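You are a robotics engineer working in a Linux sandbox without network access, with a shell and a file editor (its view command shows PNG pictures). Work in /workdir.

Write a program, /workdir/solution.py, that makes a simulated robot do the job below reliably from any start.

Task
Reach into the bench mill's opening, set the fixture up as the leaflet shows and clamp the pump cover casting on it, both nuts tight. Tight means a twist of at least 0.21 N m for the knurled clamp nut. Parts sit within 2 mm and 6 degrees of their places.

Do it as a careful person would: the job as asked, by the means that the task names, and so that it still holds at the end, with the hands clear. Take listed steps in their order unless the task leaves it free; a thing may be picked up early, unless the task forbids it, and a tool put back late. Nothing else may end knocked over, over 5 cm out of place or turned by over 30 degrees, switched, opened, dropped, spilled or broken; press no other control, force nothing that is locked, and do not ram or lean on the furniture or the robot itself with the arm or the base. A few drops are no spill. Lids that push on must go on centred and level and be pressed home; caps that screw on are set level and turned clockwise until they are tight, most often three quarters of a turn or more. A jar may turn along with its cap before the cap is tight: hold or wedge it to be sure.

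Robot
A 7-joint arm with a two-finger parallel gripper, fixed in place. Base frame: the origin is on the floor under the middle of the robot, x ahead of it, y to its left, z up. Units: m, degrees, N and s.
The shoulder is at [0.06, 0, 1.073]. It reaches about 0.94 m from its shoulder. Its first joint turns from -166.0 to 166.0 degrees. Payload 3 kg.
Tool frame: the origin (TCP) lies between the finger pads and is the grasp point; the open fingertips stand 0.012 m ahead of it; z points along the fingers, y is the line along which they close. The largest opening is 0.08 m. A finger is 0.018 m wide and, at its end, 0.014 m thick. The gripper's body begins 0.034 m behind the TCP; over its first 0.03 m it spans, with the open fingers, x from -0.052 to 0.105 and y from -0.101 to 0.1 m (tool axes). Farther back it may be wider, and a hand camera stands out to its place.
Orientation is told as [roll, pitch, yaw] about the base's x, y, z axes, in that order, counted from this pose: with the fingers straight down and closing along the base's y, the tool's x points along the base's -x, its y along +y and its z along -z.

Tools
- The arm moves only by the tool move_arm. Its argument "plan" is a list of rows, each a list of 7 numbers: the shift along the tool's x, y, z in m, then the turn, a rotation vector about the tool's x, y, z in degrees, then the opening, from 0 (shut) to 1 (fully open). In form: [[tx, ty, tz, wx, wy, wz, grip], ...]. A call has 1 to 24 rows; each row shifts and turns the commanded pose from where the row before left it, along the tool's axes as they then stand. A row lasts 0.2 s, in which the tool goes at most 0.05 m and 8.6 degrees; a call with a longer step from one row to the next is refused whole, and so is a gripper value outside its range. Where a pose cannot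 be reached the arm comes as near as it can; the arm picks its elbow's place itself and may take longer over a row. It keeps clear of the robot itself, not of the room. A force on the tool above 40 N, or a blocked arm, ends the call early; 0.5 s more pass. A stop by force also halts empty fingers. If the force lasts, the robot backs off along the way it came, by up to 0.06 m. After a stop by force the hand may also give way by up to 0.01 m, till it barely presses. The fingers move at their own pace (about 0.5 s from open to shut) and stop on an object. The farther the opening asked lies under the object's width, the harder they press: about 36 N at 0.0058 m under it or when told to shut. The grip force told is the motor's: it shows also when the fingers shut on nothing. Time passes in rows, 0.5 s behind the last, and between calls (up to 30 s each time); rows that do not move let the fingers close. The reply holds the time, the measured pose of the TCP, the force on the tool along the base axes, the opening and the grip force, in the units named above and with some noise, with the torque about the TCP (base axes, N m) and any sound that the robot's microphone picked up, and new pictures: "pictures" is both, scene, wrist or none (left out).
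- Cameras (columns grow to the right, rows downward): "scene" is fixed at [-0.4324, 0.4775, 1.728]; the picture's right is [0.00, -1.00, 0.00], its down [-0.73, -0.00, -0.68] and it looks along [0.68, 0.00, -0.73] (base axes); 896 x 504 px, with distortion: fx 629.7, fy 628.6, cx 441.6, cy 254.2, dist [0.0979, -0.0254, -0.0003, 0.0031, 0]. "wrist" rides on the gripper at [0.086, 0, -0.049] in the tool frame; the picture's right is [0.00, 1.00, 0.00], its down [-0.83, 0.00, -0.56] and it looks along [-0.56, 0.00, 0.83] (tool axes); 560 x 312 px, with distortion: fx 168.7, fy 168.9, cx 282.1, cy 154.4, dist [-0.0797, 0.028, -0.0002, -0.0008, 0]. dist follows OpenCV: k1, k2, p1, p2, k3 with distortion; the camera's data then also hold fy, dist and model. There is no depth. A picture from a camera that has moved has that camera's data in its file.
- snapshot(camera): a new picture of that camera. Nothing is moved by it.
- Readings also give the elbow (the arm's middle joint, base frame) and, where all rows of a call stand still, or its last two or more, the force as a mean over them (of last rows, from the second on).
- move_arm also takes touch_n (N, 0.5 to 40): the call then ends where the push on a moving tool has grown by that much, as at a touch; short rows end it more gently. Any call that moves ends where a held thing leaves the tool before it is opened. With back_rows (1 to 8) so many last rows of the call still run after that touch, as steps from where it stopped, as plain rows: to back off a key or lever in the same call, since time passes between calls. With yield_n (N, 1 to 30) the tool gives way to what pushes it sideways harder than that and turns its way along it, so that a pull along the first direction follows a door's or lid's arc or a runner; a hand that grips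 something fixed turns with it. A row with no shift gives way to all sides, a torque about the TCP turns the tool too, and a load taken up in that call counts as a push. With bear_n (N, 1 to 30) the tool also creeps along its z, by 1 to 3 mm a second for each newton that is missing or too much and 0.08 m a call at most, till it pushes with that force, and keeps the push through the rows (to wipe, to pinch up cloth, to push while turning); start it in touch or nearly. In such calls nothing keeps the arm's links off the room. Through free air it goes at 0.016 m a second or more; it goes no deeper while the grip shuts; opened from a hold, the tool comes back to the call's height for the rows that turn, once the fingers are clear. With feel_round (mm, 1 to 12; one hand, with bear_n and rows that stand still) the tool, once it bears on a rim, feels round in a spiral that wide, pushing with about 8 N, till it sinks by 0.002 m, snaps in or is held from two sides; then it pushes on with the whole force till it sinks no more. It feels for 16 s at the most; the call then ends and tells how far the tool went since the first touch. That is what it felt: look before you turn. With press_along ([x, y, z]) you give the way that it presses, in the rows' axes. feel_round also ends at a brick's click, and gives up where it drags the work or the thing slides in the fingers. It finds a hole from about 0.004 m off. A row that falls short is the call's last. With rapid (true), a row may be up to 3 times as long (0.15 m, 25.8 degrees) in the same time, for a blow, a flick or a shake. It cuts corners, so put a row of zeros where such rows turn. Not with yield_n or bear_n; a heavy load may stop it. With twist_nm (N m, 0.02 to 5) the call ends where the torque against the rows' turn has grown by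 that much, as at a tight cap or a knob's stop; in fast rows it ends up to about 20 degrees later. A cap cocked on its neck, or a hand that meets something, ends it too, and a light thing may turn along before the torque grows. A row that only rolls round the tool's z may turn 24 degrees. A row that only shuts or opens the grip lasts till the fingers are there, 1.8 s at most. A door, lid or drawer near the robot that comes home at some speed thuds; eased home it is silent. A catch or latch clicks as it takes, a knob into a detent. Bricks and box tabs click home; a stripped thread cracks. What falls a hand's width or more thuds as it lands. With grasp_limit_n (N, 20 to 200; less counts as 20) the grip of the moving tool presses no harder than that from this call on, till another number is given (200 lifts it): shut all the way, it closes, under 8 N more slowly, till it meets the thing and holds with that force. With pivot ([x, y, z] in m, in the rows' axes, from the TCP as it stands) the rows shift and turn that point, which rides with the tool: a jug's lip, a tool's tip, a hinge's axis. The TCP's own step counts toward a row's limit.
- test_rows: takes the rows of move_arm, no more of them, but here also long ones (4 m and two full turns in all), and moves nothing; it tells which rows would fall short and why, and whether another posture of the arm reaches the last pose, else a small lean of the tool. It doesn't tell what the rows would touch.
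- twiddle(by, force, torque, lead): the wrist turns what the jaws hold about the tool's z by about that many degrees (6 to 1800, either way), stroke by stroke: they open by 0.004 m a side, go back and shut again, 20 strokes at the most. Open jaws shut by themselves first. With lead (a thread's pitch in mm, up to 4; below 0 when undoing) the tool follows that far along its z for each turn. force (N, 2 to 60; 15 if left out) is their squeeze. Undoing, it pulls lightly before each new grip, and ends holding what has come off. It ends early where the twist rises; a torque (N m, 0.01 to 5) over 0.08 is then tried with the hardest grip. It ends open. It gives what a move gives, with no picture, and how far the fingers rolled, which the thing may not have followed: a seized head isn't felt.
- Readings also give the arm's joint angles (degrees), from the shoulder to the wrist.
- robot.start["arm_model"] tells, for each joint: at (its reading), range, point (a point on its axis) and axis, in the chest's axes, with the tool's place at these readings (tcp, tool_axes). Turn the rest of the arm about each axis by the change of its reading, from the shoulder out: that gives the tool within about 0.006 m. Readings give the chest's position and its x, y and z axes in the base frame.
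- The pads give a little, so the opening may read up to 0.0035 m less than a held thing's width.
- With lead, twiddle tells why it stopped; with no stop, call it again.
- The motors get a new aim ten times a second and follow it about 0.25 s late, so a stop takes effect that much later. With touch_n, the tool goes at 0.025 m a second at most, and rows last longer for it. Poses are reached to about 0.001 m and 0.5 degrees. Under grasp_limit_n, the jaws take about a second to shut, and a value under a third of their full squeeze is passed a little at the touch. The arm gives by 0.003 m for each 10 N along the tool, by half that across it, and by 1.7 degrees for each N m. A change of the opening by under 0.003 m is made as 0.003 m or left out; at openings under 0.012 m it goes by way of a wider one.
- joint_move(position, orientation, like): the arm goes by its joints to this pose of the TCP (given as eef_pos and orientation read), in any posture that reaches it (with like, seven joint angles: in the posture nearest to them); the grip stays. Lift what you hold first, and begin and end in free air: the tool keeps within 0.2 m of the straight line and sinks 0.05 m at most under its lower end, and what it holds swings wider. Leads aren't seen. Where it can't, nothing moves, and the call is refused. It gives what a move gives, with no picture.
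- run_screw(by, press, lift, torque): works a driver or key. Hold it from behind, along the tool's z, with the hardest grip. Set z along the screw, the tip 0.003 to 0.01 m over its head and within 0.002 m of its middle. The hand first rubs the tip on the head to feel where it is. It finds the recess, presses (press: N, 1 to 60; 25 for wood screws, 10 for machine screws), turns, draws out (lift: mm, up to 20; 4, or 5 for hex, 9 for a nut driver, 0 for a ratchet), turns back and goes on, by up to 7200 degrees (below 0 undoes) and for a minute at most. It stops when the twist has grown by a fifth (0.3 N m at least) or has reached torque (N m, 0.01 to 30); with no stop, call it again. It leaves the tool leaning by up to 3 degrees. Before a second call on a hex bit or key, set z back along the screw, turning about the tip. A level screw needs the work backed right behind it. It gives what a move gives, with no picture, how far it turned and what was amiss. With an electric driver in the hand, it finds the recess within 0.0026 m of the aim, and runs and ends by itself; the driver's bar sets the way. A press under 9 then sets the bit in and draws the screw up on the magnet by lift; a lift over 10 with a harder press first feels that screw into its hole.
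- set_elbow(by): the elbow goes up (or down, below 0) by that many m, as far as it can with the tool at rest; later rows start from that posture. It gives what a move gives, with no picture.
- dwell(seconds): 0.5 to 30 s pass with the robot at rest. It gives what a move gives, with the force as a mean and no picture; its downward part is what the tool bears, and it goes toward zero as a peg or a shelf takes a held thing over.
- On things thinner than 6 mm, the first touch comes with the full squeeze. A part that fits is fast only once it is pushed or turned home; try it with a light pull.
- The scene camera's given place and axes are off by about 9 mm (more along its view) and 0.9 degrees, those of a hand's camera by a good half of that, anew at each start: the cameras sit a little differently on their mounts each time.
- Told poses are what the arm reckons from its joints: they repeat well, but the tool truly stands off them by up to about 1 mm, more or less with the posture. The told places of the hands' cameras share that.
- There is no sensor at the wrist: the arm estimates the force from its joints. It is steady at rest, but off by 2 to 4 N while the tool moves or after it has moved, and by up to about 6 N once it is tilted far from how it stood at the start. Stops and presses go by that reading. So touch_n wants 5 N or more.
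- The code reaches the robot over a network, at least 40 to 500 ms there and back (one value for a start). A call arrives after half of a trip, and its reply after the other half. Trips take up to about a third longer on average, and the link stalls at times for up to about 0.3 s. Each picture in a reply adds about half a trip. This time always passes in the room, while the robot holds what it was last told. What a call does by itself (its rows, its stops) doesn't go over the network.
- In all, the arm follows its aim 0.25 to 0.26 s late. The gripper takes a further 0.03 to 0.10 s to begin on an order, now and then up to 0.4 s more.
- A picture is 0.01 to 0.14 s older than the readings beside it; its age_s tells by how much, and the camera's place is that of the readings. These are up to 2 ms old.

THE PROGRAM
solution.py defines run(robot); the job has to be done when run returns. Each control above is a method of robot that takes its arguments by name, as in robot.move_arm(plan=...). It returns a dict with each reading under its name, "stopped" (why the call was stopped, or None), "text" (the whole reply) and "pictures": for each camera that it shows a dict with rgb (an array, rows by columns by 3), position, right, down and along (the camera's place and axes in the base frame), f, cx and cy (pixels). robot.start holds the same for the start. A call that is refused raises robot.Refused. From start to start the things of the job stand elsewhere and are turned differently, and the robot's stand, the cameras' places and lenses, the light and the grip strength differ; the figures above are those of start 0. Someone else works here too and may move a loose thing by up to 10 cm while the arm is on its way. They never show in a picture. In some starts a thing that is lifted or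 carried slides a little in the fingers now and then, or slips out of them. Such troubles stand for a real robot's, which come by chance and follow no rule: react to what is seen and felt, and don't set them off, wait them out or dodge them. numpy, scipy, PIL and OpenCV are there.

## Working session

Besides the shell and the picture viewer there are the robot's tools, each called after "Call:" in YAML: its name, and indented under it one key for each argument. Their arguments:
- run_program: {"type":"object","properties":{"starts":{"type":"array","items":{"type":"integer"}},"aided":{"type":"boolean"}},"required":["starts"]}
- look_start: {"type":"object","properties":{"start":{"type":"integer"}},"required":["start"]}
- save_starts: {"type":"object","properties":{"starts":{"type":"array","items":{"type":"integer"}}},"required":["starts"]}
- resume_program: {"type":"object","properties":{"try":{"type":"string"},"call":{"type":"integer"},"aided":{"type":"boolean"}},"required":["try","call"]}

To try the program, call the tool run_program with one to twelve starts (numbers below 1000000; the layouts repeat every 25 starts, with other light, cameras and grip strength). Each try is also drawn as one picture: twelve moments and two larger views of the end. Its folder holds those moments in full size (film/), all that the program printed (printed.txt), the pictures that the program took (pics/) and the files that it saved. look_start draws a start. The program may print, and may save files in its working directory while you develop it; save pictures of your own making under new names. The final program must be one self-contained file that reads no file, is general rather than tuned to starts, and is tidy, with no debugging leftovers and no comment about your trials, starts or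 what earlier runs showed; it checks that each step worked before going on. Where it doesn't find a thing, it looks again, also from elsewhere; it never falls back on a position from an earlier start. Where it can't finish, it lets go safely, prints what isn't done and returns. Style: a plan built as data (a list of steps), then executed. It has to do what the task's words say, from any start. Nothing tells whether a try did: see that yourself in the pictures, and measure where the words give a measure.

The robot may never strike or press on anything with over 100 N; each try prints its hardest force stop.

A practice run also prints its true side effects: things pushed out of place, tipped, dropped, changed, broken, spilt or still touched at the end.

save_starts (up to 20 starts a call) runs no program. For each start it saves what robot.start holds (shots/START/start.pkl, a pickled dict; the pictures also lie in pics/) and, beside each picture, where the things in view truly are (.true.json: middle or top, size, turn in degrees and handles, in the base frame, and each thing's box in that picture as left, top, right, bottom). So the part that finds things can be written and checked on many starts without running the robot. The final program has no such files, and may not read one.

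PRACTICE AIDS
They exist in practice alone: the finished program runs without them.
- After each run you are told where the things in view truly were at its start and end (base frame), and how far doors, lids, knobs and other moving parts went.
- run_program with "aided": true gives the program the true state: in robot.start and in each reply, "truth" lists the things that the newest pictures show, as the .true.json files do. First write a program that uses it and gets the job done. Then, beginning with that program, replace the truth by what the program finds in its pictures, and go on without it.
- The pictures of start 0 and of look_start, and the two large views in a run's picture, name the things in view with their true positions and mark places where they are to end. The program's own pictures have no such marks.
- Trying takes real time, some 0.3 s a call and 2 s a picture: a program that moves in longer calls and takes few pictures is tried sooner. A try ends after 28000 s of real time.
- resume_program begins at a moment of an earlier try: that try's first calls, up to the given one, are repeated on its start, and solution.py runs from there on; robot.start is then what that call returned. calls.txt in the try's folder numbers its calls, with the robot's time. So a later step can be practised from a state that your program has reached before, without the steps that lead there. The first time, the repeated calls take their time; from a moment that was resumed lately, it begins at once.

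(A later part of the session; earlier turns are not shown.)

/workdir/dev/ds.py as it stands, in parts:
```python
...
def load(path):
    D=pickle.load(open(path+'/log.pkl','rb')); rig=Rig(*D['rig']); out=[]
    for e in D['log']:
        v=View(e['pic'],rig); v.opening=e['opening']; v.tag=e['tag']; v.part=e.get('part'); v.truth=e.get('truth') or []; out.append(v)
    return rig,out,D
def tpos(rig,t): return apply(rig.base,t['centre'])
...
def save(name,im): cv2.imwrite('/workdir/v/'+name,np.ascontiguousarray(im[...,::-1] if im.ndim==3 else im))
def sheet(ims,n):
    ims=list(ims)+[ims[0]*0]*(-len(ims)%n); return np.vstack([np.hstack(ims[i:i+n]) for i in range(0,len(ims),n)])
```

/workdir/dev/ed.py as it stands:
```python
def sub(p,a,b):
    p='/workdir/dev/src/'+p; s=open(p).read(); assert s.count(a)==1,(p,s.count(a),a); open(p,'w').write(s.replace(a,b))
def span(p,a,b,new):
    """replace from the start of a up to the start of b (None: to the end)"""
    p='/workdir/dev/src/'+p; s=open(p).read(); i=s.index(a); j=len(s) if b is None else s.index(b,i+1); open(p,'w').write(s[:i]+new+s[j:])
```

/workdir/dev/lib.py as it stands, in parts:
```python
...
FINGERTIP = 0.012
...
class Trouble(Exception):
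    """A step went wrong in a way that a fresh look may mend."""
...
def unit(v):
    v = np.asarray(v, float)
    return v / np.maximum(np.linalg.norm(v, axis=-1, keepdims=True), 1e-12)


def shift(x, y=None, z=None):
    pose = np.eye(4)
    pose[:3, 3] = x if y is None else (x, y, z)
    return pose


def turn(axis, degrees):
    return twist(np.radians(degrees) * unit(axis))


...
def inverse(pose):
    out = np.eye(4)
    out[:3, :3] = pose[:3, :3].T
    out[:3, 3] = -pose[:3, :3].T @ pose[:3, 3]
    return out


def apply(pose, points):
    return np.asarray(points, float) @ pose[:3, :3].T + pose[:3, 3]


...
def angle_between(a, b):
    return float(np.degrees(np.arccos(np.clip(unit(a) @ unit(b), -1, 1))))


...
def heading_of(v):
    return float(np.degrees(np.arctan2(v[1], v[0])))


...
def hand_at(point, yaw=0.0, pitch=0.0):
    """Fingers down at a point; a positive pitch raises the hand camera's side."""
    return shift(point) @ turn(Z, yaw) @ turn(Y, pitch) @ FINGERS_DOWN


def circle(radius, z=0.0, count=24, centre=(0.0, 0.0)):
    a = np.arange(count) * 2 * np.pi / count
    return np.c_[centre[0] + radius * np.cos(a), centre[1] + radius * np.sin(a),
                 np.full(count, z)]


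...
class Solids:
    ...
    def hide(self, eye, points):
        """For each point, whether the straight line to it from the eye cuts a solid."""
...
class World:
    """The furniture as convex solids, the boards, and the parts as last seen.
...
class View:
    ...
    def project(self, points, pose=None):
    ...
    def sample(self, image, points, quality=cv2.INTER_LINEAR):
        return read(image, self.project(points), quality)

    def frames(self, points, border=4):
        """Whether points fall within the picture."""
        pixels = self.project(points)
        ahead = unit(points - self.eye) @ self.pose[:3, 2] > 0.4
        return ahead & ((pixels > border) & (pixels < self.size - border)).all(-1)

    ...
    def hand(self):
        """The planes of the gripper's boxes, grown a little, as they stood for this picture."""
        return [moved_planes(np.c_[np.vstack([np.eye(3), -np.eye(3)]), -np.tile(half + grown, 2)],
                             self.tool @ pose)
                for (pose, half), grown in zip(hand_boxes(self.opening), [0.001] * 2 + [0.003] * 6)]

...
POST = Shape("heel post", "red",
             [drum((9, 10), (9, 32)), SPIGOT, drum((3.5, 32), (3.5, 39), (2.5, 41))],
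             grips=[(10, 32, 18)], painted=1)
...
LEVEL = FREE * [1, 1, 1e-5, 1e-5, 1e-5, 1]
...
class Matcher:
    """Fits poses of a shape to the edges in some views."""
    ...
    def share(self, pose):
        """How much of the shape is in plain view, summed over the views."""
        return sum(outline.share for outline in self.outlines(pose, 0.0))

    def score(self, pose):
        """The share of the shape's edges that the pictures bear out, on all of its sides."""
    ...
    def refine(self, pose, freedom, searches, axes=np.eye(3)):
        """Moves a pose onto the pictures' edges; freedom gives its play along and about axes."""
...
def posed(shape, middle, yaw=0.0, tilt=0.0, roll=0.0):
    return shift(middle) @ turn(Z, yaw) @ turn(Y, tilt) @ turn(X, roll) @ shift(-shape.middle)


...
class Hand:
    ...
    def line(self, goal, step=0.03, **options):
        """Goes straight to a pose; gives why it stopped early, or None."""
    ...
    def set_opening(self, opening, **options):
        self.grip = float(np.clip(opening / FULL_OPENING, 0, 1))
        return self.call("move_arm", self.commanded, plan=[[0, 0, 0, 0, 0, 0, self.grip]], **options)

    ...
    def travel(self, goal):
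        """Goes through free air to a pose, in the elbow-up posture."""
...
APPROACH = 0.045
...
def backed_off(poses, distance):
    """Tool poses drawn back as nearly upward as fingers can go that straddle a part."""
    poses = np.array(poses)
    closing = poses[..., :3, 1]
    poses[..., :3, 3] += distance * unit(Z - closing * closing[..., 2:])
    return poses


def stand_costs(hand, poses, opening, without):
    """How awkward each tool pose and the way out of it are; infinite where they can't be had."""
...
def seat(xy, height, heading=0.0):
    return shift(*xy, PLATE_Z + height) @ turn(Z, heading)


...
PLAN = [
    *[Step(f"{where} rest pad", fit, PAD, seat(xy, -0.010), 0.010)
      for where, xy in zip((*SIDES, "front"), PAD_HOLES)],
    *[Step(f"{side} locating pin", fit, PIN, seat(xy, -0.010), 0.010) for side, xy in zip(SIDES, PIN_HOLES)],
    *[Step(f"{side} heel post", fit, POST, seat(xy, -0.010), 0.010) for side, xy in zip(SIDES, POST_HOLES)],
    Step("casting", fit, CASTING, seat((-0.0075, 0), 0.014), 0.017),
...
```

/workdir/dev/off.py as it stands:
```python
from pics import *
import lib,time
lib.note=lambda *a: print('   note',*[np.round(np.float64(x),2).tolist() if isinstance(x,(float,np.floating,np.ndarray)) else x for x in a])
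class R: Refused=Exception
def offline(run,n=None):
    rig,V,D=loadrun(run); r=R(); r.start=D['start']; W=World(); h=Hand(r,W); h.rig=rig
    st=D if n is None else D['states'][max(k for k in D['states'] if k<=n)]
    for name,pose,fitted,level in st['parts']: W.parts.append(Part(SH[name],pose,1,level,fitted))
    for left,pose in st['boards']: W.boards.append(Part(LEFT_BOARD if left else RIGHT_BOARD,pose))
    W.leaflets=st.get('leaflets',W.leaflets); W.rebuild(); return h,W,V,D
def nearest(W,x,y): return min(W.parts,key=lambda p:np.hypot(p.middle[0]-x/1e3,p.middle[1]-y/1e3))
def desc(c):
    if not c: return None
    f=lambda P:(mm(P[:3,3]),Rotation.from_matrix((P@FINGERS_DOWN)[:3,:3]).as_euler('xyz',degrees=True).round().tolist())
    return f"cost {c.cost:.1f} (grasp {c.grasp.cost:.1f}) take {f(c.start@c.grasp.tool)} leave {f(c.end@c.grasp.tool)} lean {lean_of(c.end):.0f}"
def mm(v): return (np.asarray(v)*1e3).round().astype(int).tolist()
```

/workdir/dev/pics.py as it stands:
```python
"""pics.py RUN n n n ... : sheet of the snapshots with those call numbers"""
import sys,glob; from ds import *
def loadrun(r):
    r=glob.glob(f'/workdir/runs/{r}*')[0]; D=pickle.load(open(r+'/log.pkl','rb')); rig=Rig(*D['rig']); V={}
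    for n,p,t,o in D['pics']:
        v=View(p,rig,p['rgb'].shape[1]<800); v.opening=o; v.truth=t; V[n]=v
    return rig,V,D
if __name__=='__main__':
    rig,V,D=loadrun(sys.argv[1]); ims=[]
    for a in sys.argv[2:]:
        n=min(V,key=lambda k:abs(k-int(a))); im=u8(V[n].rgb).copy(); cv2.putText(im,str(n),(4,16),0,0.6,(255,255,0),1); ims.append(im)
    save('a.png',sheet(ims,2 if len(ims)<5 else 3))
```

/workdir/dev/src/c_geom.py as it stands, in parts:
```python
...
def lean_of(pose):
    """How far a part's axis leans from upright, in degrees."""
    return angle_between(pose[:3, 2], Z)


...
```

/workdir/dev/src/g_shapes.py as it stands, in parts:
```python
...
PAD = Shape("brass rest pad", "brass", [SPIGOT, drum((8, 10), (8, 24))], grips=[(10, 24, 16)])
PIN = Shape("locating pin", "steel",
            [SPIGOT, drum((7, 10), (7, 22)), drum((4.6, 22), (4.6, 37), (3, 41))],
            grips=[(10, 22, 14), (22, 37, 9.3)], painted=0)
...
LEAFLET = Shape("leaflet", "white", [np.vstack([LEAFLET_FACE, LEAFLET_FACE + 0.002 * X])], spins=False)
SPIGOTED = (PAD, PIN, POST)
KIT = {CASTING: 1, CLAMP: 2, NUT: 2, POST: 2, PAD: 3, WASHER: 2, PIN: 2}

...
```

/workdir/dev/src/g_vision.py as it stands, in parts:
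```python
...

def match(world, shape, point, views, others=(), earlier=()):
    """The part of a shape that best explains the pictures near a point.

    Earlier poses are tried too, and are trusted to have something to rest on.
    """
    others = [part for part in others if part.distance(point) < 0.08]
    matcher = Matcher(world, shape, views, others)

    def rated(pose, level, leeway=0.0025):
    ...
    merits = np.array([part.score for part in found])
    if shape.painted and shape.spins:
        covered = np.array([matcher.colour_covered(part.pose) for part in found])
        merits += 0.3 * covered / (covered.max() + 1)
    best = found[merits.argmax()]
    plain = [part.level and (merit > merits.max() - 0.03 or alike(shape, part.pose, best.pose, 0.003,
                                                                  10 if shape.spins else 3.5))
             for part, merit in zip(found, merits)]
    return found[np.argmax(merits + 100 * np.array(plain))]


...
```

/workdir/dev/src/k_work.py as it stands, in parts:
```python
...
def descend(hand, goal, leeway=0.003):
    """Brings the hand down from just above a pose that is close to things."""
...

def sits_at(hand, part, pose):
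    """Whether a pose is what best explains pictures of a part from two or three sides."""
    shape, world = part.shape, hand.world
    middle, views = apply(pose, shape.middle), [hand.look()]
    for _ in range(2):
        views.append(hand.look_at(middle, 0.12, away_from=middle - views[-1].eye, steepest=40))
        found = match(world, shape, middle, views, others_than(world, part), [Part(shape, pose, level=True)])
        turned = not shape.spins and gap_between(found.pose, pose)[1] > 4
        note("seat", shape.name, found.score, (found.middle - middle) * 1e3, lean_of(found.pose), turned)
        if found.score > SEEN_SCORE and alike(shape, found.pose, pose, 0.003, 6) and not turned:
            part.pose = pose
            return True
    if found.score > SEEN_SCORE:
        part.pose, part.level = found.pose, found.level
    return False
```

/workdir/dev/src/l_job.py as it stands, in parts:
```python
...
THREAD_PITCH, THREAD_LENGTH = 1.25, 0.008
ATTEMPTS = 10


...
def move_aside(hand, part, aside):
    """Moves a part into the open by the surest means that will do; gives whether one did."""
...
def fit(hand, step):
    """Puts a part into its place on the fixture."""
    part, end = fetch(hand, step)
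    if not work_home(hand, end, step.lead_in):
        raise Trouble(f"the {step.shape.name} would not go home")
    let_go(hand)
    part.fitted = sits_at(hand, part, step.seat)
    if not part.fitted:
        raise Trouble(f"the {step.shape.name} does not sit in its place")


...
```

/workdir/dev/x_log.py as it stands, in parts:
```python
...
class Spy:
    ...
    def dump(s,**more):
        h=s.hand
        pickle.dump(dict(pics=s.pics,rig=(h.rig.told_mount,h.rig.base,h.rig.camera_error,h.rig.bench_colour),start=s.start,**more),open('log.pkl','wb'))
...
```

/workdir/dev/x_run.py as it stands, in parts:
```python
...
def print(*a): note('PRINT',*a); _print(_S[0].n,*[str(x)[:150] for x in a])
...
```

```bash
cd /workdir/dev; cat > t_postdata.py <<'E'
from off import *
import os
out=[]
for r in sorted(glob.glob('/workdir/runs/0[12]*_start*')):
    if not os.path.exists(r+'/log.pkl'): continue
    try:
        if '/010_' in r: rig,vs,D=load(r); V=dict(enumerate(vs))
        else: rig,V,D=loadrun(r.split('/')[-1])
    except Exception as e: continue
    if rig.bench_colour is None: continue
    for n,v in V.items():
        if not v.on_hand: continue
        for t in v.truth or []:
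            if t['name']=='heel post' and 80<t['tilt']<100:
                p=tpos(rig,t)
                if np.linalg.norm(p-v.eye)<0.2 and v.frames(p[None],30)[0]:
                    for k in ('slopes','inks','pallor','hand'): v.__dict__.pop(k,None)
                    v.rgb=np.uint8(v.rgb); out.append((r.split('/')[-1],n,v,p,t['yaw']+heading_of(rig.base[:,0]),t))
    del V,D
pickle.dump(out,open('postdata.pkl','wb')); print(len(out),sorted({o[0] for o in out}))
E
time python t_postdata.py
```

```text
125 ['014_start106', '019_start101', '019_start102', '020_start112', '020_start115', '021_start104', '022_start119', '022_start121', '022_start122', '026_start119', '027_start127']
real	0m8.092s
user	0m3.912s
sys	0m3.473s
```

```bash
cd /workdir/dev; cat > t_post3.py <<'E'
from off import *
data=pickle.load(open('postdata.pkl','rb'))
def stub_width(view,pose):
    """foot end"""
    axis=pose[:3,2]; across=unit(np.cross(axis,view.eye-pose[:3,3]))
    rows=apply(pose,np.outer(np.arange(0.0005,0.0081,0.001),Z))
    rows=rows[~POST.painted.hide(apply(inverse(pose),view.eye),apply(inverse(pose),rows+0.0015*axis))]
    if not len(rows): return np.nan
    patch=view.sample(np.sqrt(view.rgb+10),rows[:,None]+np.outer(np.linspace(-0.008,0.008,33),across))
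    ground=np.linspace(patch[:,:4].mean(1),patch[:,-4:].mean(1),33,axis=1)
    return np.abs((patch-ground).mean(2)).mean()
flip=shift(0,0,0.021)@turn(X,180)@shift(0,0,-0.021)
ims=[]
for run,n,v,p,yaw,t in data:
    v.rgb=np.float32(v.rgb); W=World()
    pose=posed(POST,p,yaw+90,90)
    m=Matcher(W,POST,[v])
    if m.share(pose)<0.9: continue
    pose=m.refine(pose,LEVEL,[0.003,0.002,0])
    a,b=stub_width(v,pose),stub_width(v,pose@flip)
    ang=angle_between(pose[:3,2],v.eye-p)
    s=m.score(pose),m.score(m.refine(pose@flip,LEVEL,[0.002,0]))
    print(run,n,mm(p),f'd={np.linalg.norm(p-v.eye):.2f} ang {ang:.0f} {a:.2f} {b:.2f} log {np.log(a/b):.2f}  edge {s[0]-s[1]:.2f}')
    u=v.project(p[None])[0].round().astype(int)
    im=np.pad(v.rgb,((60,60),(60,60),(0,0)))[u[1]+60-35:u[1]+60+35,u[0]+60-35:u[0]+60+35]
    im=cv2.resize(np.uint8(im),None,fx=2,fy=2,interpolation=cv2.INTER_CUBIC)
    cv2.circle(im,tuple(np.int32((v.project(apply(pose,np.array([[0,0,-0.004]])))[0]-u+35.5)*2)),3,(0,255,255),-1)
    cv2.putText(im,f'{np.log(a/b):.2f}',(2,14),0,0.5,(255,255,0),1); ims.append(im)
    for k in ('slopes','inks','pallor','hand'): v.__dict__.pop(k,None)
save('a.png',sheet(ims,10))
E
python t_post3.py | awk '{print $1,$2,$6,$8,$9,$10,$12,$14}' | column -c 200
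```

```text
bash: column: command not found
Exception ignored on flushing sys.stdout:
BrokenPipeError: [Errno 32] Broken pipe
```

View /workdir/v/a.png

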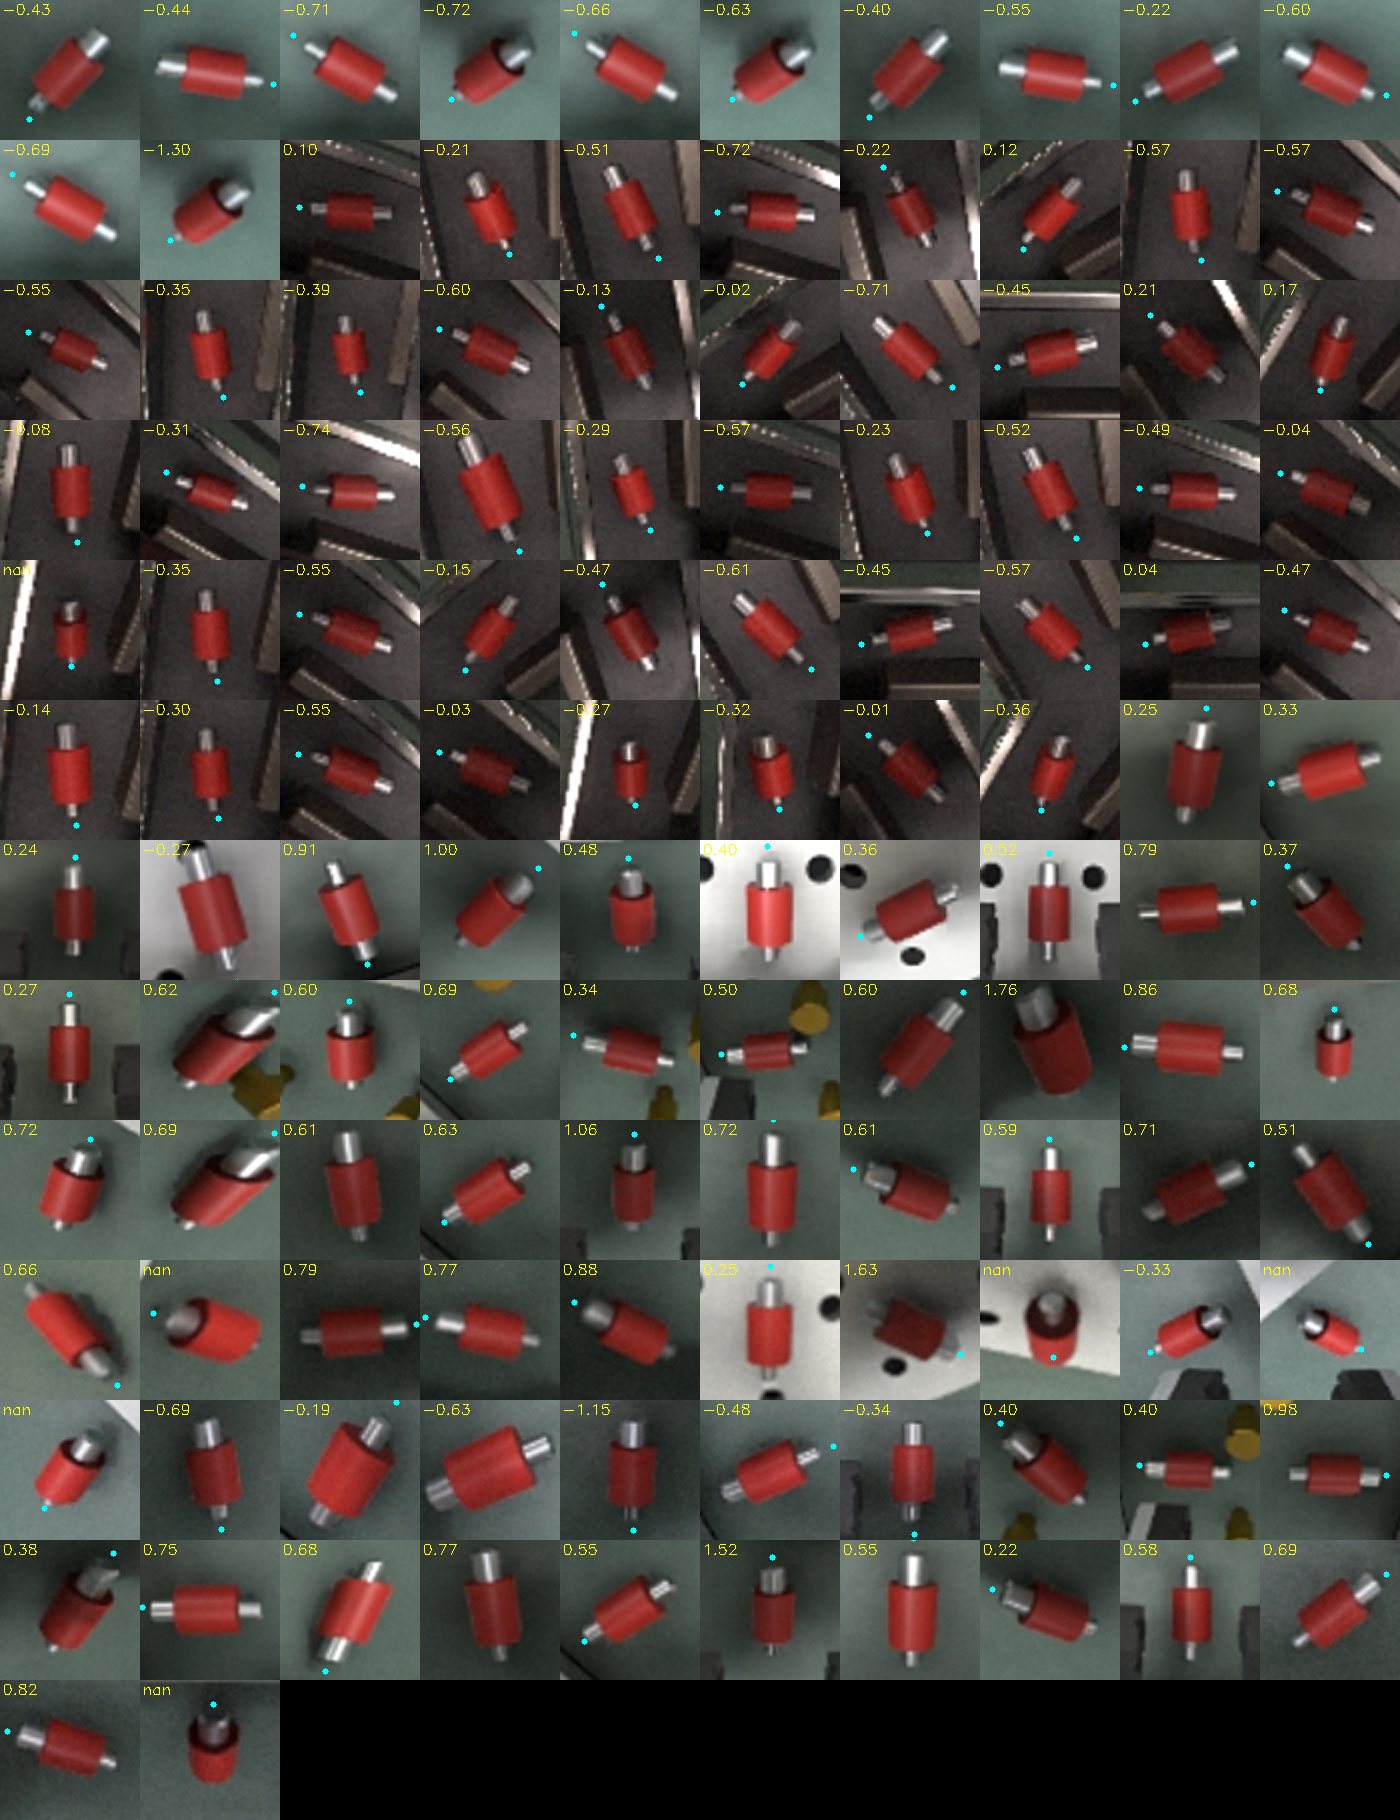

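```bash
cd /workdir/dev; cat > t_post4.py <<'E'
from off import *
data=pickle.load(open('postdata.pkl','rb'))
flip=shift(0,0,0.021)@turn(X,180)@shift(0,0,-0.021)
def patch_of(view,pose):
    axis=pose[:3,2]; across=unit(np.cross(axis,view.eye-pose[:3,3]))
    rows=apply(pose,np.outer(np.arange(0.0005,0.0081,0.001),Z))
    ok=~POST.painted.hide(apply(inverse(pose),view.eye),apply(inverse(pose),rows+0.0015*axis))
    patch=view.sample(np.sqrt(view.rgb+10),rows[:,None]+np.outer(np.linspace(-0.008,0.008,33),across))
    return patch,ok
out=[]
for run,n,v,p,yaw,t in data:
    v.rgb=np.float32(v.rgb); W=World()
    pose=posed(POST,p,yaw+90,90)
    m=Matcher(W,POST,[v])
    if m.share(pose)<0.9: continue
    pose=m.refine(pose,LEVEL,[0.003,0.002,0])
    s=m.score(pose)-m.score(m.refine(pose@flip,LEVEL,[0.002,0]))
    out.append(((run,tuple(np.round(p*100)),round(yaw/10)),n,patch_of(v,pose),patch_of(v,pose@flip),s,np.linalg.norm(p-v.eye),angle_between(pose[:3,2],v.eye-p)))
    for k in ('slopes','inks','pallor','hand'): v.__dict__.pop(k,None)
pickle.dump(out,open('postp.pkl','wb'))
E
python t_post4.py; cat > t_post5.py <<'E'
import pickle,numpy as np
D=pickle.load(open('postp.pkl','rb'))
def dev(p):
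    g=np.linspace(p[:,:4].mean(1),p[:,-4:].mean(1),33,axis=1); return p-g
off=np.linspace(-8,8,33)
V={'mass':lambda p:np.abs(dev(p).mean(2)).mean(),
 'norm':lambda p:np.linalg.norm(dev(p),axis=2).mean(),
 'sat1':lambda p:np.minimum(np.abs(dev(p).mean(2)),1).mean(),
 'sat2':lambda p:np.minimum(np.abs(dev(p).mean(2)),2).mean(),
 'sat3':lambda p:np.minimum(np.abs(dev(p).mean(2)),3).mean(),
 'sqrt':lambda p:np.sqrt(np.abs(dev(p).mean(2))).mean(),
 'flank':lambda p:(np.abs(dev(p).mean(2))*(np.abs(off)>2.2)).mean(),
 'flankrel':lambda p:(np.abs(dev(p).mean(2))*np.abs(off)*(np.abs(off)<6)).mean(),
 'gradflank':lambda p:(np.abs(np.gradient(p.mean(2),axis=1))*(np.abs(np.abs(off)-4.7)<1.3)).mean(),
 'satflank':lambda p:(np.minimum(np.abs(dev(p).mean(2)),2)*np.abs(off)*(np.abs(off)<6)).mean(),
}
D=[d for d in D if d[2][1].sum()>2 and d[3][1].sum()>2]
def val(f,d):
    ok=d[2][1]&d[3][1]; return np.log(f(d[2][0][ok])/f(d[3][0][ok]))
m=np.array([val(V['mass'],d) for d in D]); keys=[d[0] for d in D]
sg=np.array([np.sign(np.sum([x for x,k in zip(m,keys) if k==key])) for key in keys])
print(len(D),len(set(keys)),'edge wrong',(np.array([d[4] for d in D])*sg<0).sum())
for name,f in V.items():
    x=np.array([val(f,d) for d in D])*sg; print(name,'wrong',(x<0).sum(),'mean/sd %.2f'%(x.mean()/x.std()),np.sort(x)[:8].round(2),np.median(x).round(2))
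E
python t_post5.py
```

```text
102 15 edge wrong 20
mass wrong 12 mean/sd 1.23 [-0.29 -0.26 -0.21 -0.2  -0.2  -0.18 -0.17 -0.15] 0.51
norm wrong 12 mean/sd 1.22 [-0.28 -0.26 -0.21 -0.21 -0.21 -0.19 -0.18 -0.17] 0.51
sat1 wrong 4 mean/sd 1.29 [-0.1  -0.03 -0.02 -0.01  0.02  0.02  0.04  0.06] 0.24
sat2 wrong 5 mean/sd 1.28 [-0.18 -0.06 -0.05 -0.03 -0.01  0.01  0.02  0.02] 0.34
sat3 wrong 8 mean/sd 1.28 [-0.28 -0.11 -0.1  -0.04 -0.03 -0.03 -0.02 -0.  ] 0.39
sqrt wrong 6 mean/sd 1.43 [-0.13 -0.12 -0.05 -0.03 -0.03 -0.03  0.02  0.02] 0.29
flank wrong 13 mean/sd 1.15 [-0.55 -0.3  -0.29 -0.29 -0.22 -0.17 -0.17 -0.16] 0.6
flankrel wrong 8 mean/sd 1.33 [-0.39 -0.16 -0.14 -0.13 -0.07 -0.07 -0.04 -0.  ] 0.57
gradflank wrong 9 mean/sd 1.37 [-0.56 -0.27 -0.14 -0.14 -0.11 -0.1  -0.06 -0.02] 0.69
satflank wrong 5 mean/sd 1.44 [-0.11 -0.08 -0.07 -0.05 -0.05  0.02  0.04  0.05] 0.45
```

```bash
cd /workdir/dev; cat > t_tilt.py <<'E'
from off import *
import sys
for run in [r.split('/')[-1] for a in sys.argv[1:] for r in sorted(glob.glob(f'/workdir/runs/{a}*'))]:
    try: rig,V,D=loadrun(run)
    except Exception: continue
    last={}; odd=set()
    for n in sorted(V):
        for t in V[n].truth or []:
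            p=tpos(rig,t)
            if t['name'] in SH and p[2]>0.83 and abs(p[1])<0.14:
                k=min((s for s in PLAN if s.shape.name==t['name'] and s.action is fit),key=lambda s:np.linalg.norm(s.seat[:2,3]-p[:2]))
                last[k.name]=t['tilt']
            if 'clamp' in t['name'] and 'nut' not in t['name'] and t['tilt']>50: odd.add(t['tilt'])
    x={k:v for k,v in last.items() if v>3}
    if x or odd: print(run,x,sorted(odd))
E
python t_tilt.py 019 02; python - <<'E'
import json,glob,collections
c=collections.defaultdict(set)
for s in range(25):
    for f in glob.glob(f'/workdir/shots/{s}/pics/*.true.json'):
        d=json.load(open(f)); d=d if isinstance(d,list) else d.get('things',d)
        for t in d:
            if t.get('tilt',0)>3: c[t['name']].add((s,t['tilt']))
for k,v in c.items(): print(k,sorted(v))
E
```

```text
020_start110 {'right locating pin': 91} []
021_start101 {'left locating pin': 4} []
022_start116 {'front rest pad': 90, 'left strap clamp': 180} [90, 180]
022_start118 {'right locating pin': 92} []
022_start120 {'front rest pad': 92, 'left locating pin': 5, 'right locating pin': 4} []
027_start127 {'right heel post': 179, 'right strap clamp': 7, 'right washer': 6} []
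strap clamp [(1, 42), (2, 42), (8, 11), (9, 17), (14, 11), (15, 18), (18, 23), (22, 4), (23, 36)]
knurled clamp nut [(1, 49), (8, 180), (9, 61), (13, 24), (14, 180), (16, 180), (18, 60), (19, 180)]
heel post [(2, 90), (11, 6), (15, 90), (19, 90), (21, 90), (22, 90), (24, 5)]
brass rest pad [(3, 4), (5, 5), (6, 4), (7, 90), (12, 4), (16, 4)]
locating pin [(3, 90), (20, 90), (23, 90)]
```

```bash
cd /workdir/dev; cat > t_cl.py <<'E'
from off import *
rig,V,D=loadrun('022_start116'); ims=[]; cnt={}
for n in sorted(V):
    v=V[n]
    for t in v.truth or []:
        p=tpos(rig,t)
        if t['name']=='strap clamp' and v.on_hand and np.linalg.norm(p-v.eye)<0.15 and v.frames(p[None],50)[0]:
            k=(t['tilt']//20,tuple(np.round(p*30))); cnt[k]=cnt.get(k,0)+1
            if cnt[k]>2: continue
            u=v.project(p[None])[0].round().astype(int)
            im=np.pad(v.rgb,((90,90),(90,90),(0,0)))[u[1]+90-75:u[1]+90+75,u[0]+90-75:u[0]+90+75]
            im=cv2.resize(u8(im,0.5),None,fx=2,fy=2,interpolation=cv2.INTER_CUBIC); cv2.putText(im,f'{n} t{t["tilt"]}',(2,16),0,0.6,(255,255,0),1); ims.append(im)
print(len(ims)); save('a.png',sheet(ims[:20],5))
E
python t_cl.py
```

```text
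21
```

View /workdir/v/a.png

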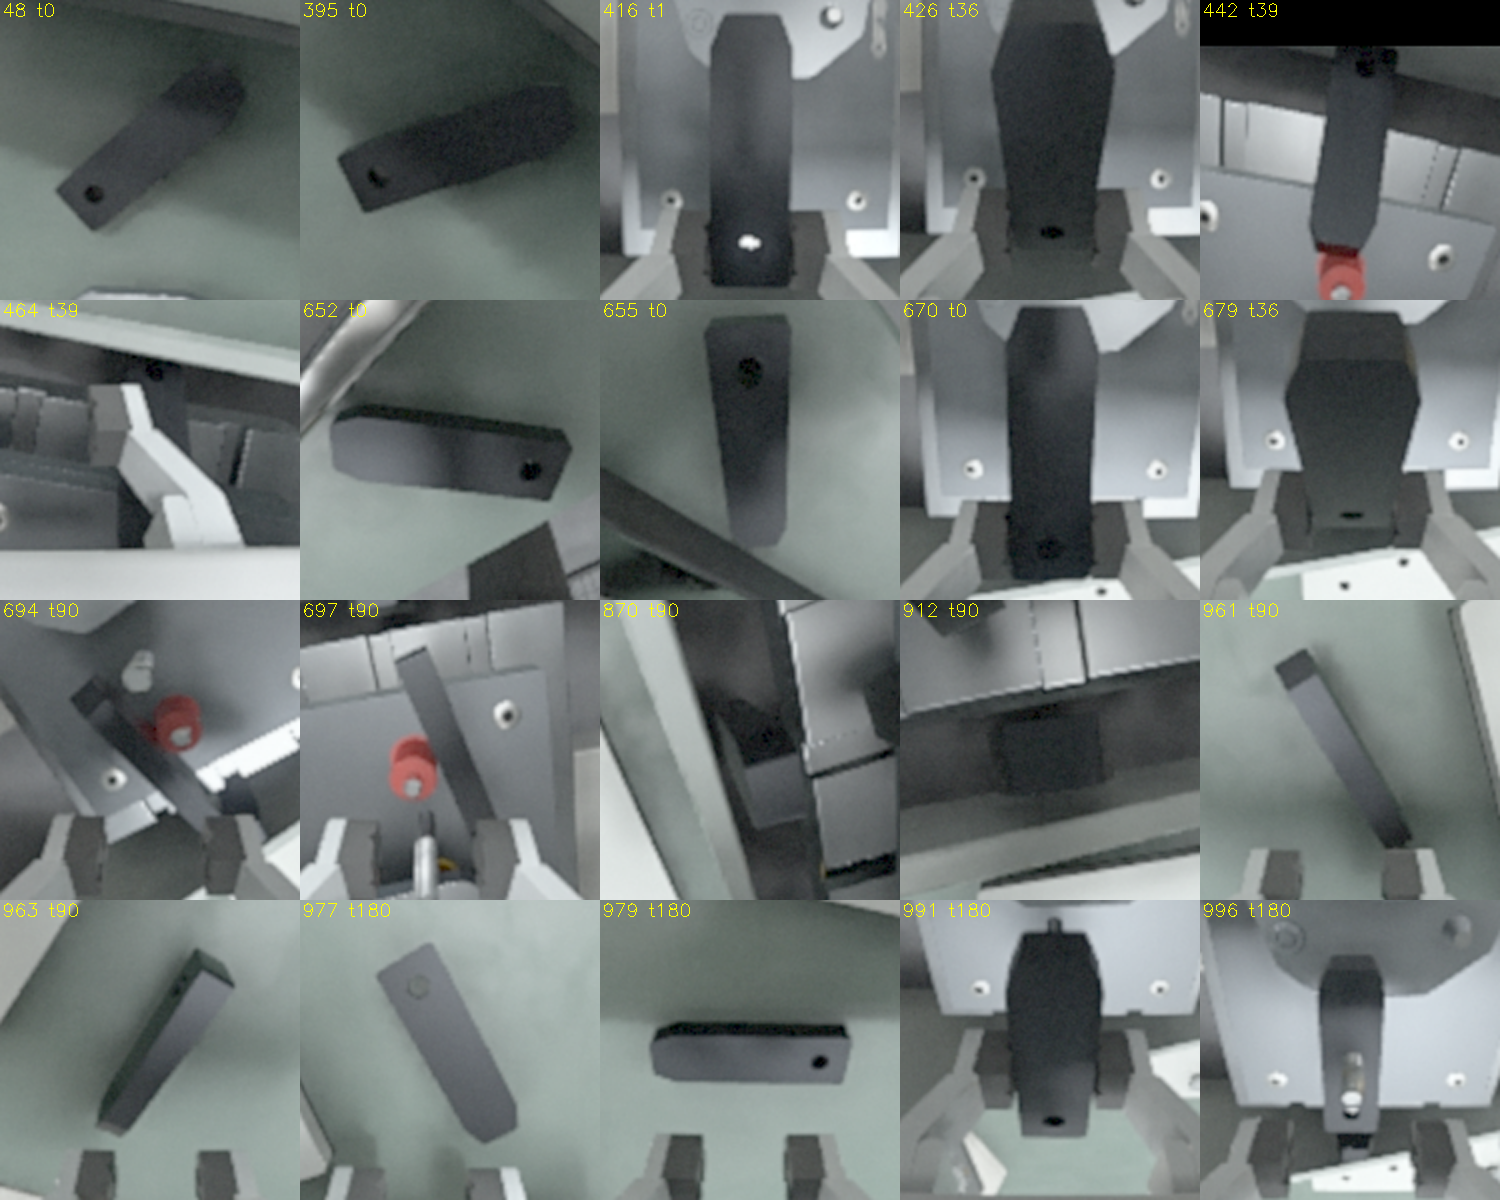

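```bash
cd /workdir/dev; cat > /tmp/e.py <<'E'
import sys; sys.path.insert(0,'/workdir/dev')
from ed import *
sub('g_vision.py','''def match(world, shape, point, views, others=(), earlier=()):''','''def foot_lead(view, pose):
    """How much bigger a lying post's foot shows in a view than its tip; below 0 if it is smaller."""
    sight = unit(view.eye - pose[:3, 3])
    offsets, across = np.linspace(-0.008, 0.008, 33), np.cross(pose[:3, 2], sight)
    clear = 0.008 - 0.006 * abs(sight @ pose[:3, 2]) / np.linalg.norm(across)
    light, sizes = np.sqrt(view.rgb + 10).mean(2), []
    for end in (pose, pose @ END_FOR_END):
        rows = apply(end, np.outer(np.linspace(0.0005, clear, 8), Z))
        patch = view.sample(light, rows[:, None] + np.outer(offsets, unit(across)))
        ground = np.linspace(patch[:, :4].mean(1), patch[:, -4:].mean(1), len(offsets), axis=1)
        flanks = np.abs(offsets) * (np.abs(offsets) < 0.006)
        sizes.append((np.minimum(np.abs(patch - ground), 2) @ flanks).mean() + 1e-6)
    return max(clear, 0) * np.log(sizes[0] / sizes[1])


def match(world, shape, point, views, others=(), earlier=()):''')
sub('g_vision.py','''    return found[np.argmax(merits + 100 * np.array(plain))]
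''','''    best = found[np.argmax(merits + 100 * np.array(plain))]
    if shape is POST and lean_of(best.pose) > 45 and sum(foot_lead(view, best.pose) for view in views) < 0:
        best.pose = best.pose @ END_FOR_END
    return best
''')
sub('g_shapes.py','''SPIGOTED = (PAD, PIN, POST)
''','''END_FOR_END = shift(0, 0, 0.042) @ turn(X, 180)
SPIGOTED = (PAD, PIN, POST)
''')
E
python /tmp/e.py; python build.py x_log.py x_run.py; cat > t_post6.py <<'E'
from off import *
data=pickle.load(open('postdata.pkl','rb')); out={}
for run,n,v,p,yaw,t in data:
    v.rgb=np.float32(v.rgb); W=World()
    pose=posed(POST,p,yaw+90,90)
    m=Matcher(W,POST,[v])
    if m.share(pose)<0.9: continue
    pose=m.refine(pose,LEVEL,[0.003,0.002,0])
    out.setdefault((run,tuple(np.round(p*100).tolist()),round(yaw/10)),[]).append(int(1e4*foot_lead(v,pose)))
    for k in ('slopes','inks','pallor','hand'): v.__dict__.pop(k,None)
for k,x in out.items(): print(k[0],x)
E
python t_post6.py; grep -n "def lean_of" -A4 src/c_geom.py; grep -n "def hand_at" -A6 src/*.py
```

```text
014_start106 [-9, -48, -28, 4, -5, 5, 3, -39, -9, -2, -38, -18]
019_start101 [-1, -15, -26, -44, -21, 3, 3, -45, -29, 3, -3, -58, -17, -22, -35, -26, -10, 8, -16, -6, -43, -32, -20, -35, -14, -26, -43, -22, 0, -13, -34, 4, -43, -53, -11, -28, -7, -58, -14, -8, -31, -20, 20, -22, -25, -10]
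019_start102 [23, 45, 31]
020_start112 [-66]
020_start115 [44, 35, 19]
020_start115 [29, 26, 45]
021_start104 [44, 35, 13]
022_start119 [19, 27, 46, 18, 17, 48, 50, 60, 42, 29, 16, 36, 44, 70]
022_start119 [42, 31, 46]
022_start121 [54, 56, 25, 27, 45, 44, 44]
022_start121 [19, 102, 0]
022_start122 [-25, -10, -11, -23, -6, -49, -40, -59, -4]
026_start119 [24, 25, 60, 16, 43, 39, 61, 30, 86]
026_start119 [25, 26, 24]
027_start127 [61, 50, 2]
64:def lean_of(pose):
65-    """How far a part's axis leans from upright, in degrees."""
66-    return angle_between(pose[:3, 2], Z)
67-
68-
src/c_geom.py:86:def hand_at(point, yaw=0.0, pitch=0.0):
src/c_geom.py-87-    """Fingers down at a point; a positive pitch raises the hand camera's side."""
src/c_geom.py-88-    return shift(point) @ turn(Z, yaw) @ turn(Y, pitch) @ FINGERS_DOWN
src/c_geom.py-89-
src/c_geom.py-90-
src/c_geom.py-91-def circle(radius, z=0.0, count=24, centre=(0.0, 0.0)):
src/c_geom.py-92-    a = np.arange(count) * 2 * np.pi / count
```

```bash
cd /workdir/dev; cat > t_post7.py <<'E'
from off import *
import itertools
data=pickle.load(open('postdata.pkl','rb')); out=[]
def patches(view,pose,k):
    sight = unit(view.eye - pose[:3, 3])
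    offsets, across = np.linspace(-0.008, 0.008, 33), np.cross(pose[:3, 2], sight)
    clear = 0.008 - k * abs(sight @ pose[:3, 2]) / np.linalg.norm(across)
    light, r = np.sqrt(view.rgb + 10).mean(2), []
    for end in (pose, pose @ END_FOR_END):
        rows = apply(end, np.outer(np.linspace(0.0005, clear, 8), Z))
        patch = view.sample(light, rows[:, None] + np.outer(offsets, unit(across)))
        ground = np.linspace(patch[:, :4].mean(1), patch[:, -4:].mean(1), len(offsets), axis=1)
        r.append(np.abs(patch-ground))
    return clear,r
for run,n,v,p,yaw,t in data:
    v.rgb=np.float32(v.rgb); W=World()
    pose=posed(POST,p,yaw+90,90)
    m=Matcher(W,POST,[v])
    if m.share(pose)<0.9: continue
    for q in (m.refine(pose,LEVEL,[0.003,0.002,0]),m.refine(pose@END_FOR_END,LEVEL,[0.003,0.002,0])@END_FOR_END):
        out.append(((run,tuple(np.round(p*100).tolist()),round(yaw/10)),{k:patches(v,q,k) for k in (0.003,0.006,0.010)}))
    for k in ('slopes','inks','pallor','hand'): v.__dict__.pop(k,None)
off=np.abs(np.linspace(-8,8,33)); keys=[o[0] for o in out]; res=[]
for k,sat,base,pw in itertools.product((0.003,0.006,0.010),(0.7,1,1.5,2,3),(0,2,100),(1,0.5)):
    x=np.array([max(o[1][k][0],0)*np.log(np.divide(*[(np.minimum(r,sat)**pw@((off+base)*(off<6))).mean()+1e-6 for r in o[1][k][1]])) for o in out])
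    sg=np.array([np.sign(sum(a for a,kk in zip(x,keys) if kk==key)) for key in keys]); x=x*sg/np.median(np.abs(x))
    pairs=np.array([a+b for (a,ka),(b,kb) in itertools.combinations(zip(x,keys),2) if ka==kb])
    res.append(((x<0).sum(),round((pairs<0).mean(),4),k,sat,base,pw,x.min().round(2)))
for r in sorted(res,key=lambda r:r[1])[:12]: print(r)
print([r for r in res if r[2:6]==(0.006,2,0,1)],len(out))
E
python t_post7.py
```

```text
(np.int64(10), np.float64(0.0065), 0.003, 3, 2, 1, np.float64(-0.33))
(np.int64(10), np.float64(0.0071), 0.003, 2, 2, 1, np.float64(-0.4))
(np.int64(10), np.float64(0.008), 0.003, 3, 2, 0.5, np.float64(-0.33))
(np.int64(9), np.float64(0.0084), 0.003, 2, 2, 0.5, np.float64(-0.39))
(np.int64(12), np.float64(0.0086), 0.003, 2, 0, 1, np.float64(-0.33))
(np.int64(10), np.float64(0.009), 0.003, 3, 0, 0.5, np.float64(-0.29))
(np.int64(13), np.float64(0.0095), 0.003, 1.5, 0, 1, np.float64(-0.36))
(np.int64(12), np.float64(0.0095), 0.003, 2, 0, 0.5, np.float64(-0.32))
(np.int64(11), np.float64(0.0097), 0.003, 3, 100, 1, np.float64(-0.37))
(np.int64(9), np.float64(0.0099), 0.003, 1.5, 2, 0.5, np.float64(-0.4))
(np.int64(11), np.float64(0.0099), 0.003, 3, 0, 1, np.float64(-0.3))
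(np.int64(9), np.float64(0.0101), 0.003, 3, 100, 0.5, np.float64(-0.42))
[(np.int64(15), np.float64(0.0228), 0.006, 2, 0, 1, np.float64(-0.72))] 244
```

```bash
cd /workdir/dev; cat > /tmp/e.py <<'E'
import sys; sys.path.insert(0,'/workdir/dev')
from ed import *
sub('g_vision.py','clear = 0.008 - 0.006 * abs','clear = 0.008 - 0.003 * abs')
sub('g_vision.py','''        flanks = np.abs(offsets) * (np.abs(offsets) < 0.006)
''','''        flanks = (np.abs(offsets) + 0.002) * (np.abs(offsets) < 0.006)
''')
sub('g_vision.py','''    if shape is POST and lean_of(best.pose) > 45 and sum(foot_lead(view, best.pose) for view in views) < 0:
''','''    lying = 45 < lean_of(best.pose) < 135
    if shape is POST and lying and sum(foot_lead(view, best.pose) for view in views) < 0:
''')
sub('k_work.py','''def sits_at(hand, part, pose):''','''def gauge_top(hand, post):
    """The width of a standing post's upper end, taken between the fingers."""
    places = np.array([hand_at(apply(post.pose, (0, 0, 0.034 + FINGERTIP)), yaw) for yaw in range(0, 360, 30)])
    place = places[stand_costs(hand, places, 0.02, (post,)).argmin()]
    hand.set_opening(0.02)
    hand.travel(backed_off(place, APPROACH))
    descend(hand, place)
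    hand.set_opening(0.0)
    width = hand.opening + 0.001
    hand.set_opening(0.02)
    hand.line(backed_off(hand.commanded, APPROACH), step=0.01)
    return width


def sits_at(hand, part, pose):''')
sub('l_job.py','''    part.fitted = sits_at(hand, part, step.seat)
    if not part.fitted:
        raise Trouble(f"the {step.shape.name} does not sit in its place")
''','''    if not sits_at(hand, part, step.seat):
        raise Trouble(f"the {step.shape.name} does not sit in its place")
    if step.shape is POST and gauge_top(hand, part) > THICKEST_TIP:
        part.pose = part.pose @ END_FOR_END
        move_aside(hand, part, aside=False)
        raise Trouble("the heel post stood on its head")
    part.fitted = True
''')
sub('l_job.py','''ATTEMPTS = 10
''','''THICKEST_TIP = 0.0085
ATTEMPTS = 10
''')
E
python /tmp/e.py; cat res x_res.py; ./lg 027_start134 575 596 200
```

```text
#!/bin/bash
# res RUN "step name" nsteps : build a resume program; prints the call to resume from
f=$(ls -d /workdir/runs/$1*|head -1)
read n m < <(awk -v s="# STEP $2" '/^[0-9]/{n=$1; if($2!="snap")m=$1} index($0,s){print n,m; exit}' $f/calls.log)
echo "RES=('$1',$n,$3)" > /tmp/cfg.py; cd /workdir/dev; python build.py x_log.py x_run.py /tmp/cfg.py x_res.py; echo try $(basename $f) call $m
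def run(robot):
    import glob
    D=pickle.load(open(glob.glob(f'/workdir/runs/{RES[0]}*')[0]+'/log.pkl','rb'))
    S=Spy(robot); _S.append(S); S.states={}; S.start=D['start']; W=World(); h=Hand(S,W); W.surveys=1
    h.rig=Rig(*D['rig']); h.reply=robot.start; h.aim=inverse(h.rig.base)@h.pose; h.grip=h.opening/0.08
    st=D['states'][max(k for k in D['states'] if k<=RES[1])]; SH={s.name:s for s in KIT}
    for name,pose,fitted,level in st['parts']: W.parts.append(Part(SH[name],pose,1,level,fitted))
    for left,pose in st['boards']: W.boards.append(Part(LEFT_BOARD if left else RIGHT_BOARD,pose))
    W.leaflets=st.get('leaflets',W.leaflets); W.rebuild()
    try:
        k=sum(p.fitted for p in W.parts)
        for step in PLAN[k:k+RES[2]]: carry_out(h,step)
    except GiveUp as e: print('gave up',e)
    finally: S.start=D['start']; S.dump(holds=S.__dict__.get("holds"),states=S.states,**state(W))
575 {plan: 5} p=[0.0,85.1,938.7] o=[0.0,0.2,-47.7] F=[1.3,0.3,0.1] gap=43.1 
577 J p=[-0.2,89.4,941.1] o=[0.1,-14.9,19.9] F=[0.6,-0.6,0.2] gap=43.1 
   # seat knurled clamp nut 0.65 [-0.26,-0.15,-0.0] 0.0 False
   # STEP right nut tight cpu 178.83
579 {plan: 1} p=[-0.0,89.4,940.9] o=[0.1,-14.9,19.9] F=[0.6,-0.9,0.3] gap=43.1 
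580 J p=[0.5,-85.0,930.2] o=[-0.2,0.2,0.0] F=[-0.4,1.4,0.0] gap=43.1 
581 {plan: 12,touch_n: 8} p=[0.2,-85.7,895.0] o=[-0.2,0.2,0.0] F=[0.3,-0.7,1.6] gap=43.1 
582 twiddle {by: 1800,force: 15,torque: 0.4,lead: 1.25} p=[-0.9,-86.7,891.9] o=[0.1,0.4,-130.6] F=[-0.1,0.1,2.0] gap=42.6 
583 {plan: 2,touch_n: 8} p=[0.4,-86.0,895.1] o=[-0.3,0.1,-130.6] F=[-0.4,-0.5,0.3] gap=42.6 
584 twiddle {by: 1800,force: 15,torque: 0.4,lead: 1.25} p=[-0.8,-86.8,892.3] o=[0.2,0.6,-131.7] F=[0.1,-0.3,0.6] gap=42.6 
585 {plan: 1,touch_n: 8} p=[-0.6,-85.7,895.2] o=[0.0,-0.1,-131.7] F=[-0.4,-0.4,-0.4] gap=42.6 
586 twiddle {by: 1800,force: 15,torque: 0.4,lead: 1.25} p=[-0.6,-87.3,895.3] o=[0.0,0.1,79.4] F=[-0.2,0.2,1.2] gap=29.1 STOP the force on the tool passed its limit at 40 N (the readings are from after
      stops so far: 1,the hardest at 40 N | stopped: the force on the tool passed its limit at 40 N (the readings are from after the stop)
587 {plan: 5} p=[-1.7,-87.4,939.9] o=[-0.1,0.0,79.4] F=[0.1,0.4,-0.1] gap=42.3 
   # PRINT right nut tight: the nut did not come tight: the force on the tool passed its limit at 40 N (the readings are from after the stop)
588 {plan: 1} p=[-1.7,-87.4,939.7] o=[0.0,0.1,79.4] F=[0.2,0.5,-0.2] gap=42.3 
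589 {plan: 7,touch_n: 15} p=[-1.3,-87.5,970.4] o=[-0.1,0.1,79.4] F=[1.1,-0.1,0.5] gap=42.3 
590 {plan: 1} p=[-1.3,-87.4,970.1] o=[0.0,0.1,79.4] F=[1.0,-0.0,0.5] gap=42.3 
591 J p=[-0.1,-85.9,929.6] o=[-0.2,0.1,0.0] F=[-0.2,0.2,1.7] gap=42.3 
592 {plan: 12,touch_n: 8} p=[0.2,-85.9,895.1] o=[-0.2,0.1,0.1] F=[0.6,2.1,0.9] gap=42.3 
593 twiddle {by: 1800,force: 15,torque: 0.4,lead: 1.25} p=[-0.8,-86.9,896.2] o=[-0.1,0.1,-18.8] F=[0.6,-0.1,0.8] gap=43.1 STOP the twist at the wrist rose to the torque asked for
594 {plan: 5} p=[-0.5,-86.6,941.2] o=[-0.1,0.1,-18.8] F=[0.1,0.4,0.2] gap=43.1 
596 J p=[0.2,-102.5,938.6] o=[-0.1,-0.1,-100.1] F=[0.8,-0.5,2.2] gap=43.1 
```

```bash
cd /workdir/dev; ./res 027_start127 "right heel post" 1; cat >> ../solution.py <<'E'
_fl,_gt=foot_lead,gauge_top
_G=[]
def foot_lead(v,p): return _fl(v,p)*(1 if _G else -1)
def gauge_top(h,p):
    w=_gt(h,p); _G.append(w); print('gauge',w); return w
E
```

```text
try 027_start127 call 236
```

Call:
resume_program:
  try: "027_start127"
  call: 236
  aided: true

```text
start 127: the program ran to its end; ended at 687 s after 91 calls; force stops 0; side effects: none; picture: runs/028_start127/film.png
truly, at the start (base frame, m): brass rest pad middle [0.094, 0.808, 0.742], turned 58.0 degrees; brass rest pad middle [0.173, 0.394, 0.742], turned 171.0 degrees; locating pin middle [0.031, 0.454, 0.75], turned -62.0 degrees; heel post middle [-0.042, 0.632, 0.739], turned 44.0 degrees; strap clamp middle [0.474, 0.007, 0.742], turned -166.0 degrees; thick washer middle [0.016, 0.568, 0.755], turned 45.0 degrees; locating pin middle [0.091, 0.417, 0.75], turned 61.0 degrees; heel post middle [0.041, 0.802, 0.75], turned -174.0 degrees; strap clamp middle [0.249, 0.243, 0.736], turned 121.0 degrees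; thick washer middle [0.059, 0.525, 0.755], turned 45.0 degrees; pump cover casting middle [0.648, 0.282, 0.745], turned 32.0 degrees; knurled clamp nut middle [0.553, 0.137, 0.754], turned 73.0 degrees; knurled clamp nut middle [0.49, 0.189, 0.754], turned -35.0 degrees; parts board middle [0.098, 0.607, 0.743], turned -45.0 degrees
truly, at the end (base frame, m): brass rest pad middle [0.343, 0.472, 0.837], turned 103.0 degrees; brass rest pad middle [0.415, 0.399, 0.837], turned 88.0 degrees; brass rest pad middle [0.347, 0.404, 0.837], turned -21.0 degrees; locating pin middle [0.379, 0.385, 0.845], turned 17.0 degrees; heel post middle [0.461, 0.354, 0.845], turned 85.0 degrees; strap clamp middle [0.474, 0.007, 0.742], turned -166.0 degrees; thick washer middle [0.016, 0.568, 0.755], turned 45.0 degrees; locating pin middle [0.328, 0.436, 0.845], turned 86.0 degrees; strap clamp middle [0.249, 0.243, 0.736], turned 121.0 degrees; thick washer middle [0.059, 0.525, 0.755], turned 45.0 degrees; pump cover casting middle [0.611, 0.226, 0.745], turned 31.0 degrees; knurled clamp nut middle [0.553, 0.137, 0.754], turned 73.0 degrees; knurled clamp nut middle [0.49, 0.189, 0.754], turned -35.0 degrees; parts board middle [0.486, 0.123, 0.737], turned -54.0 degrees; aluminium billet middle [0.727, 0.373, 0.742], turned -50.0 degrees; aluminium billet middle [0.791, 0.324, 0.745], turned -43.0 degrees
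36 gauge 0.009999999999999998
53 right heel post: the heel post stood on its head
91 gauge 0.0068
```

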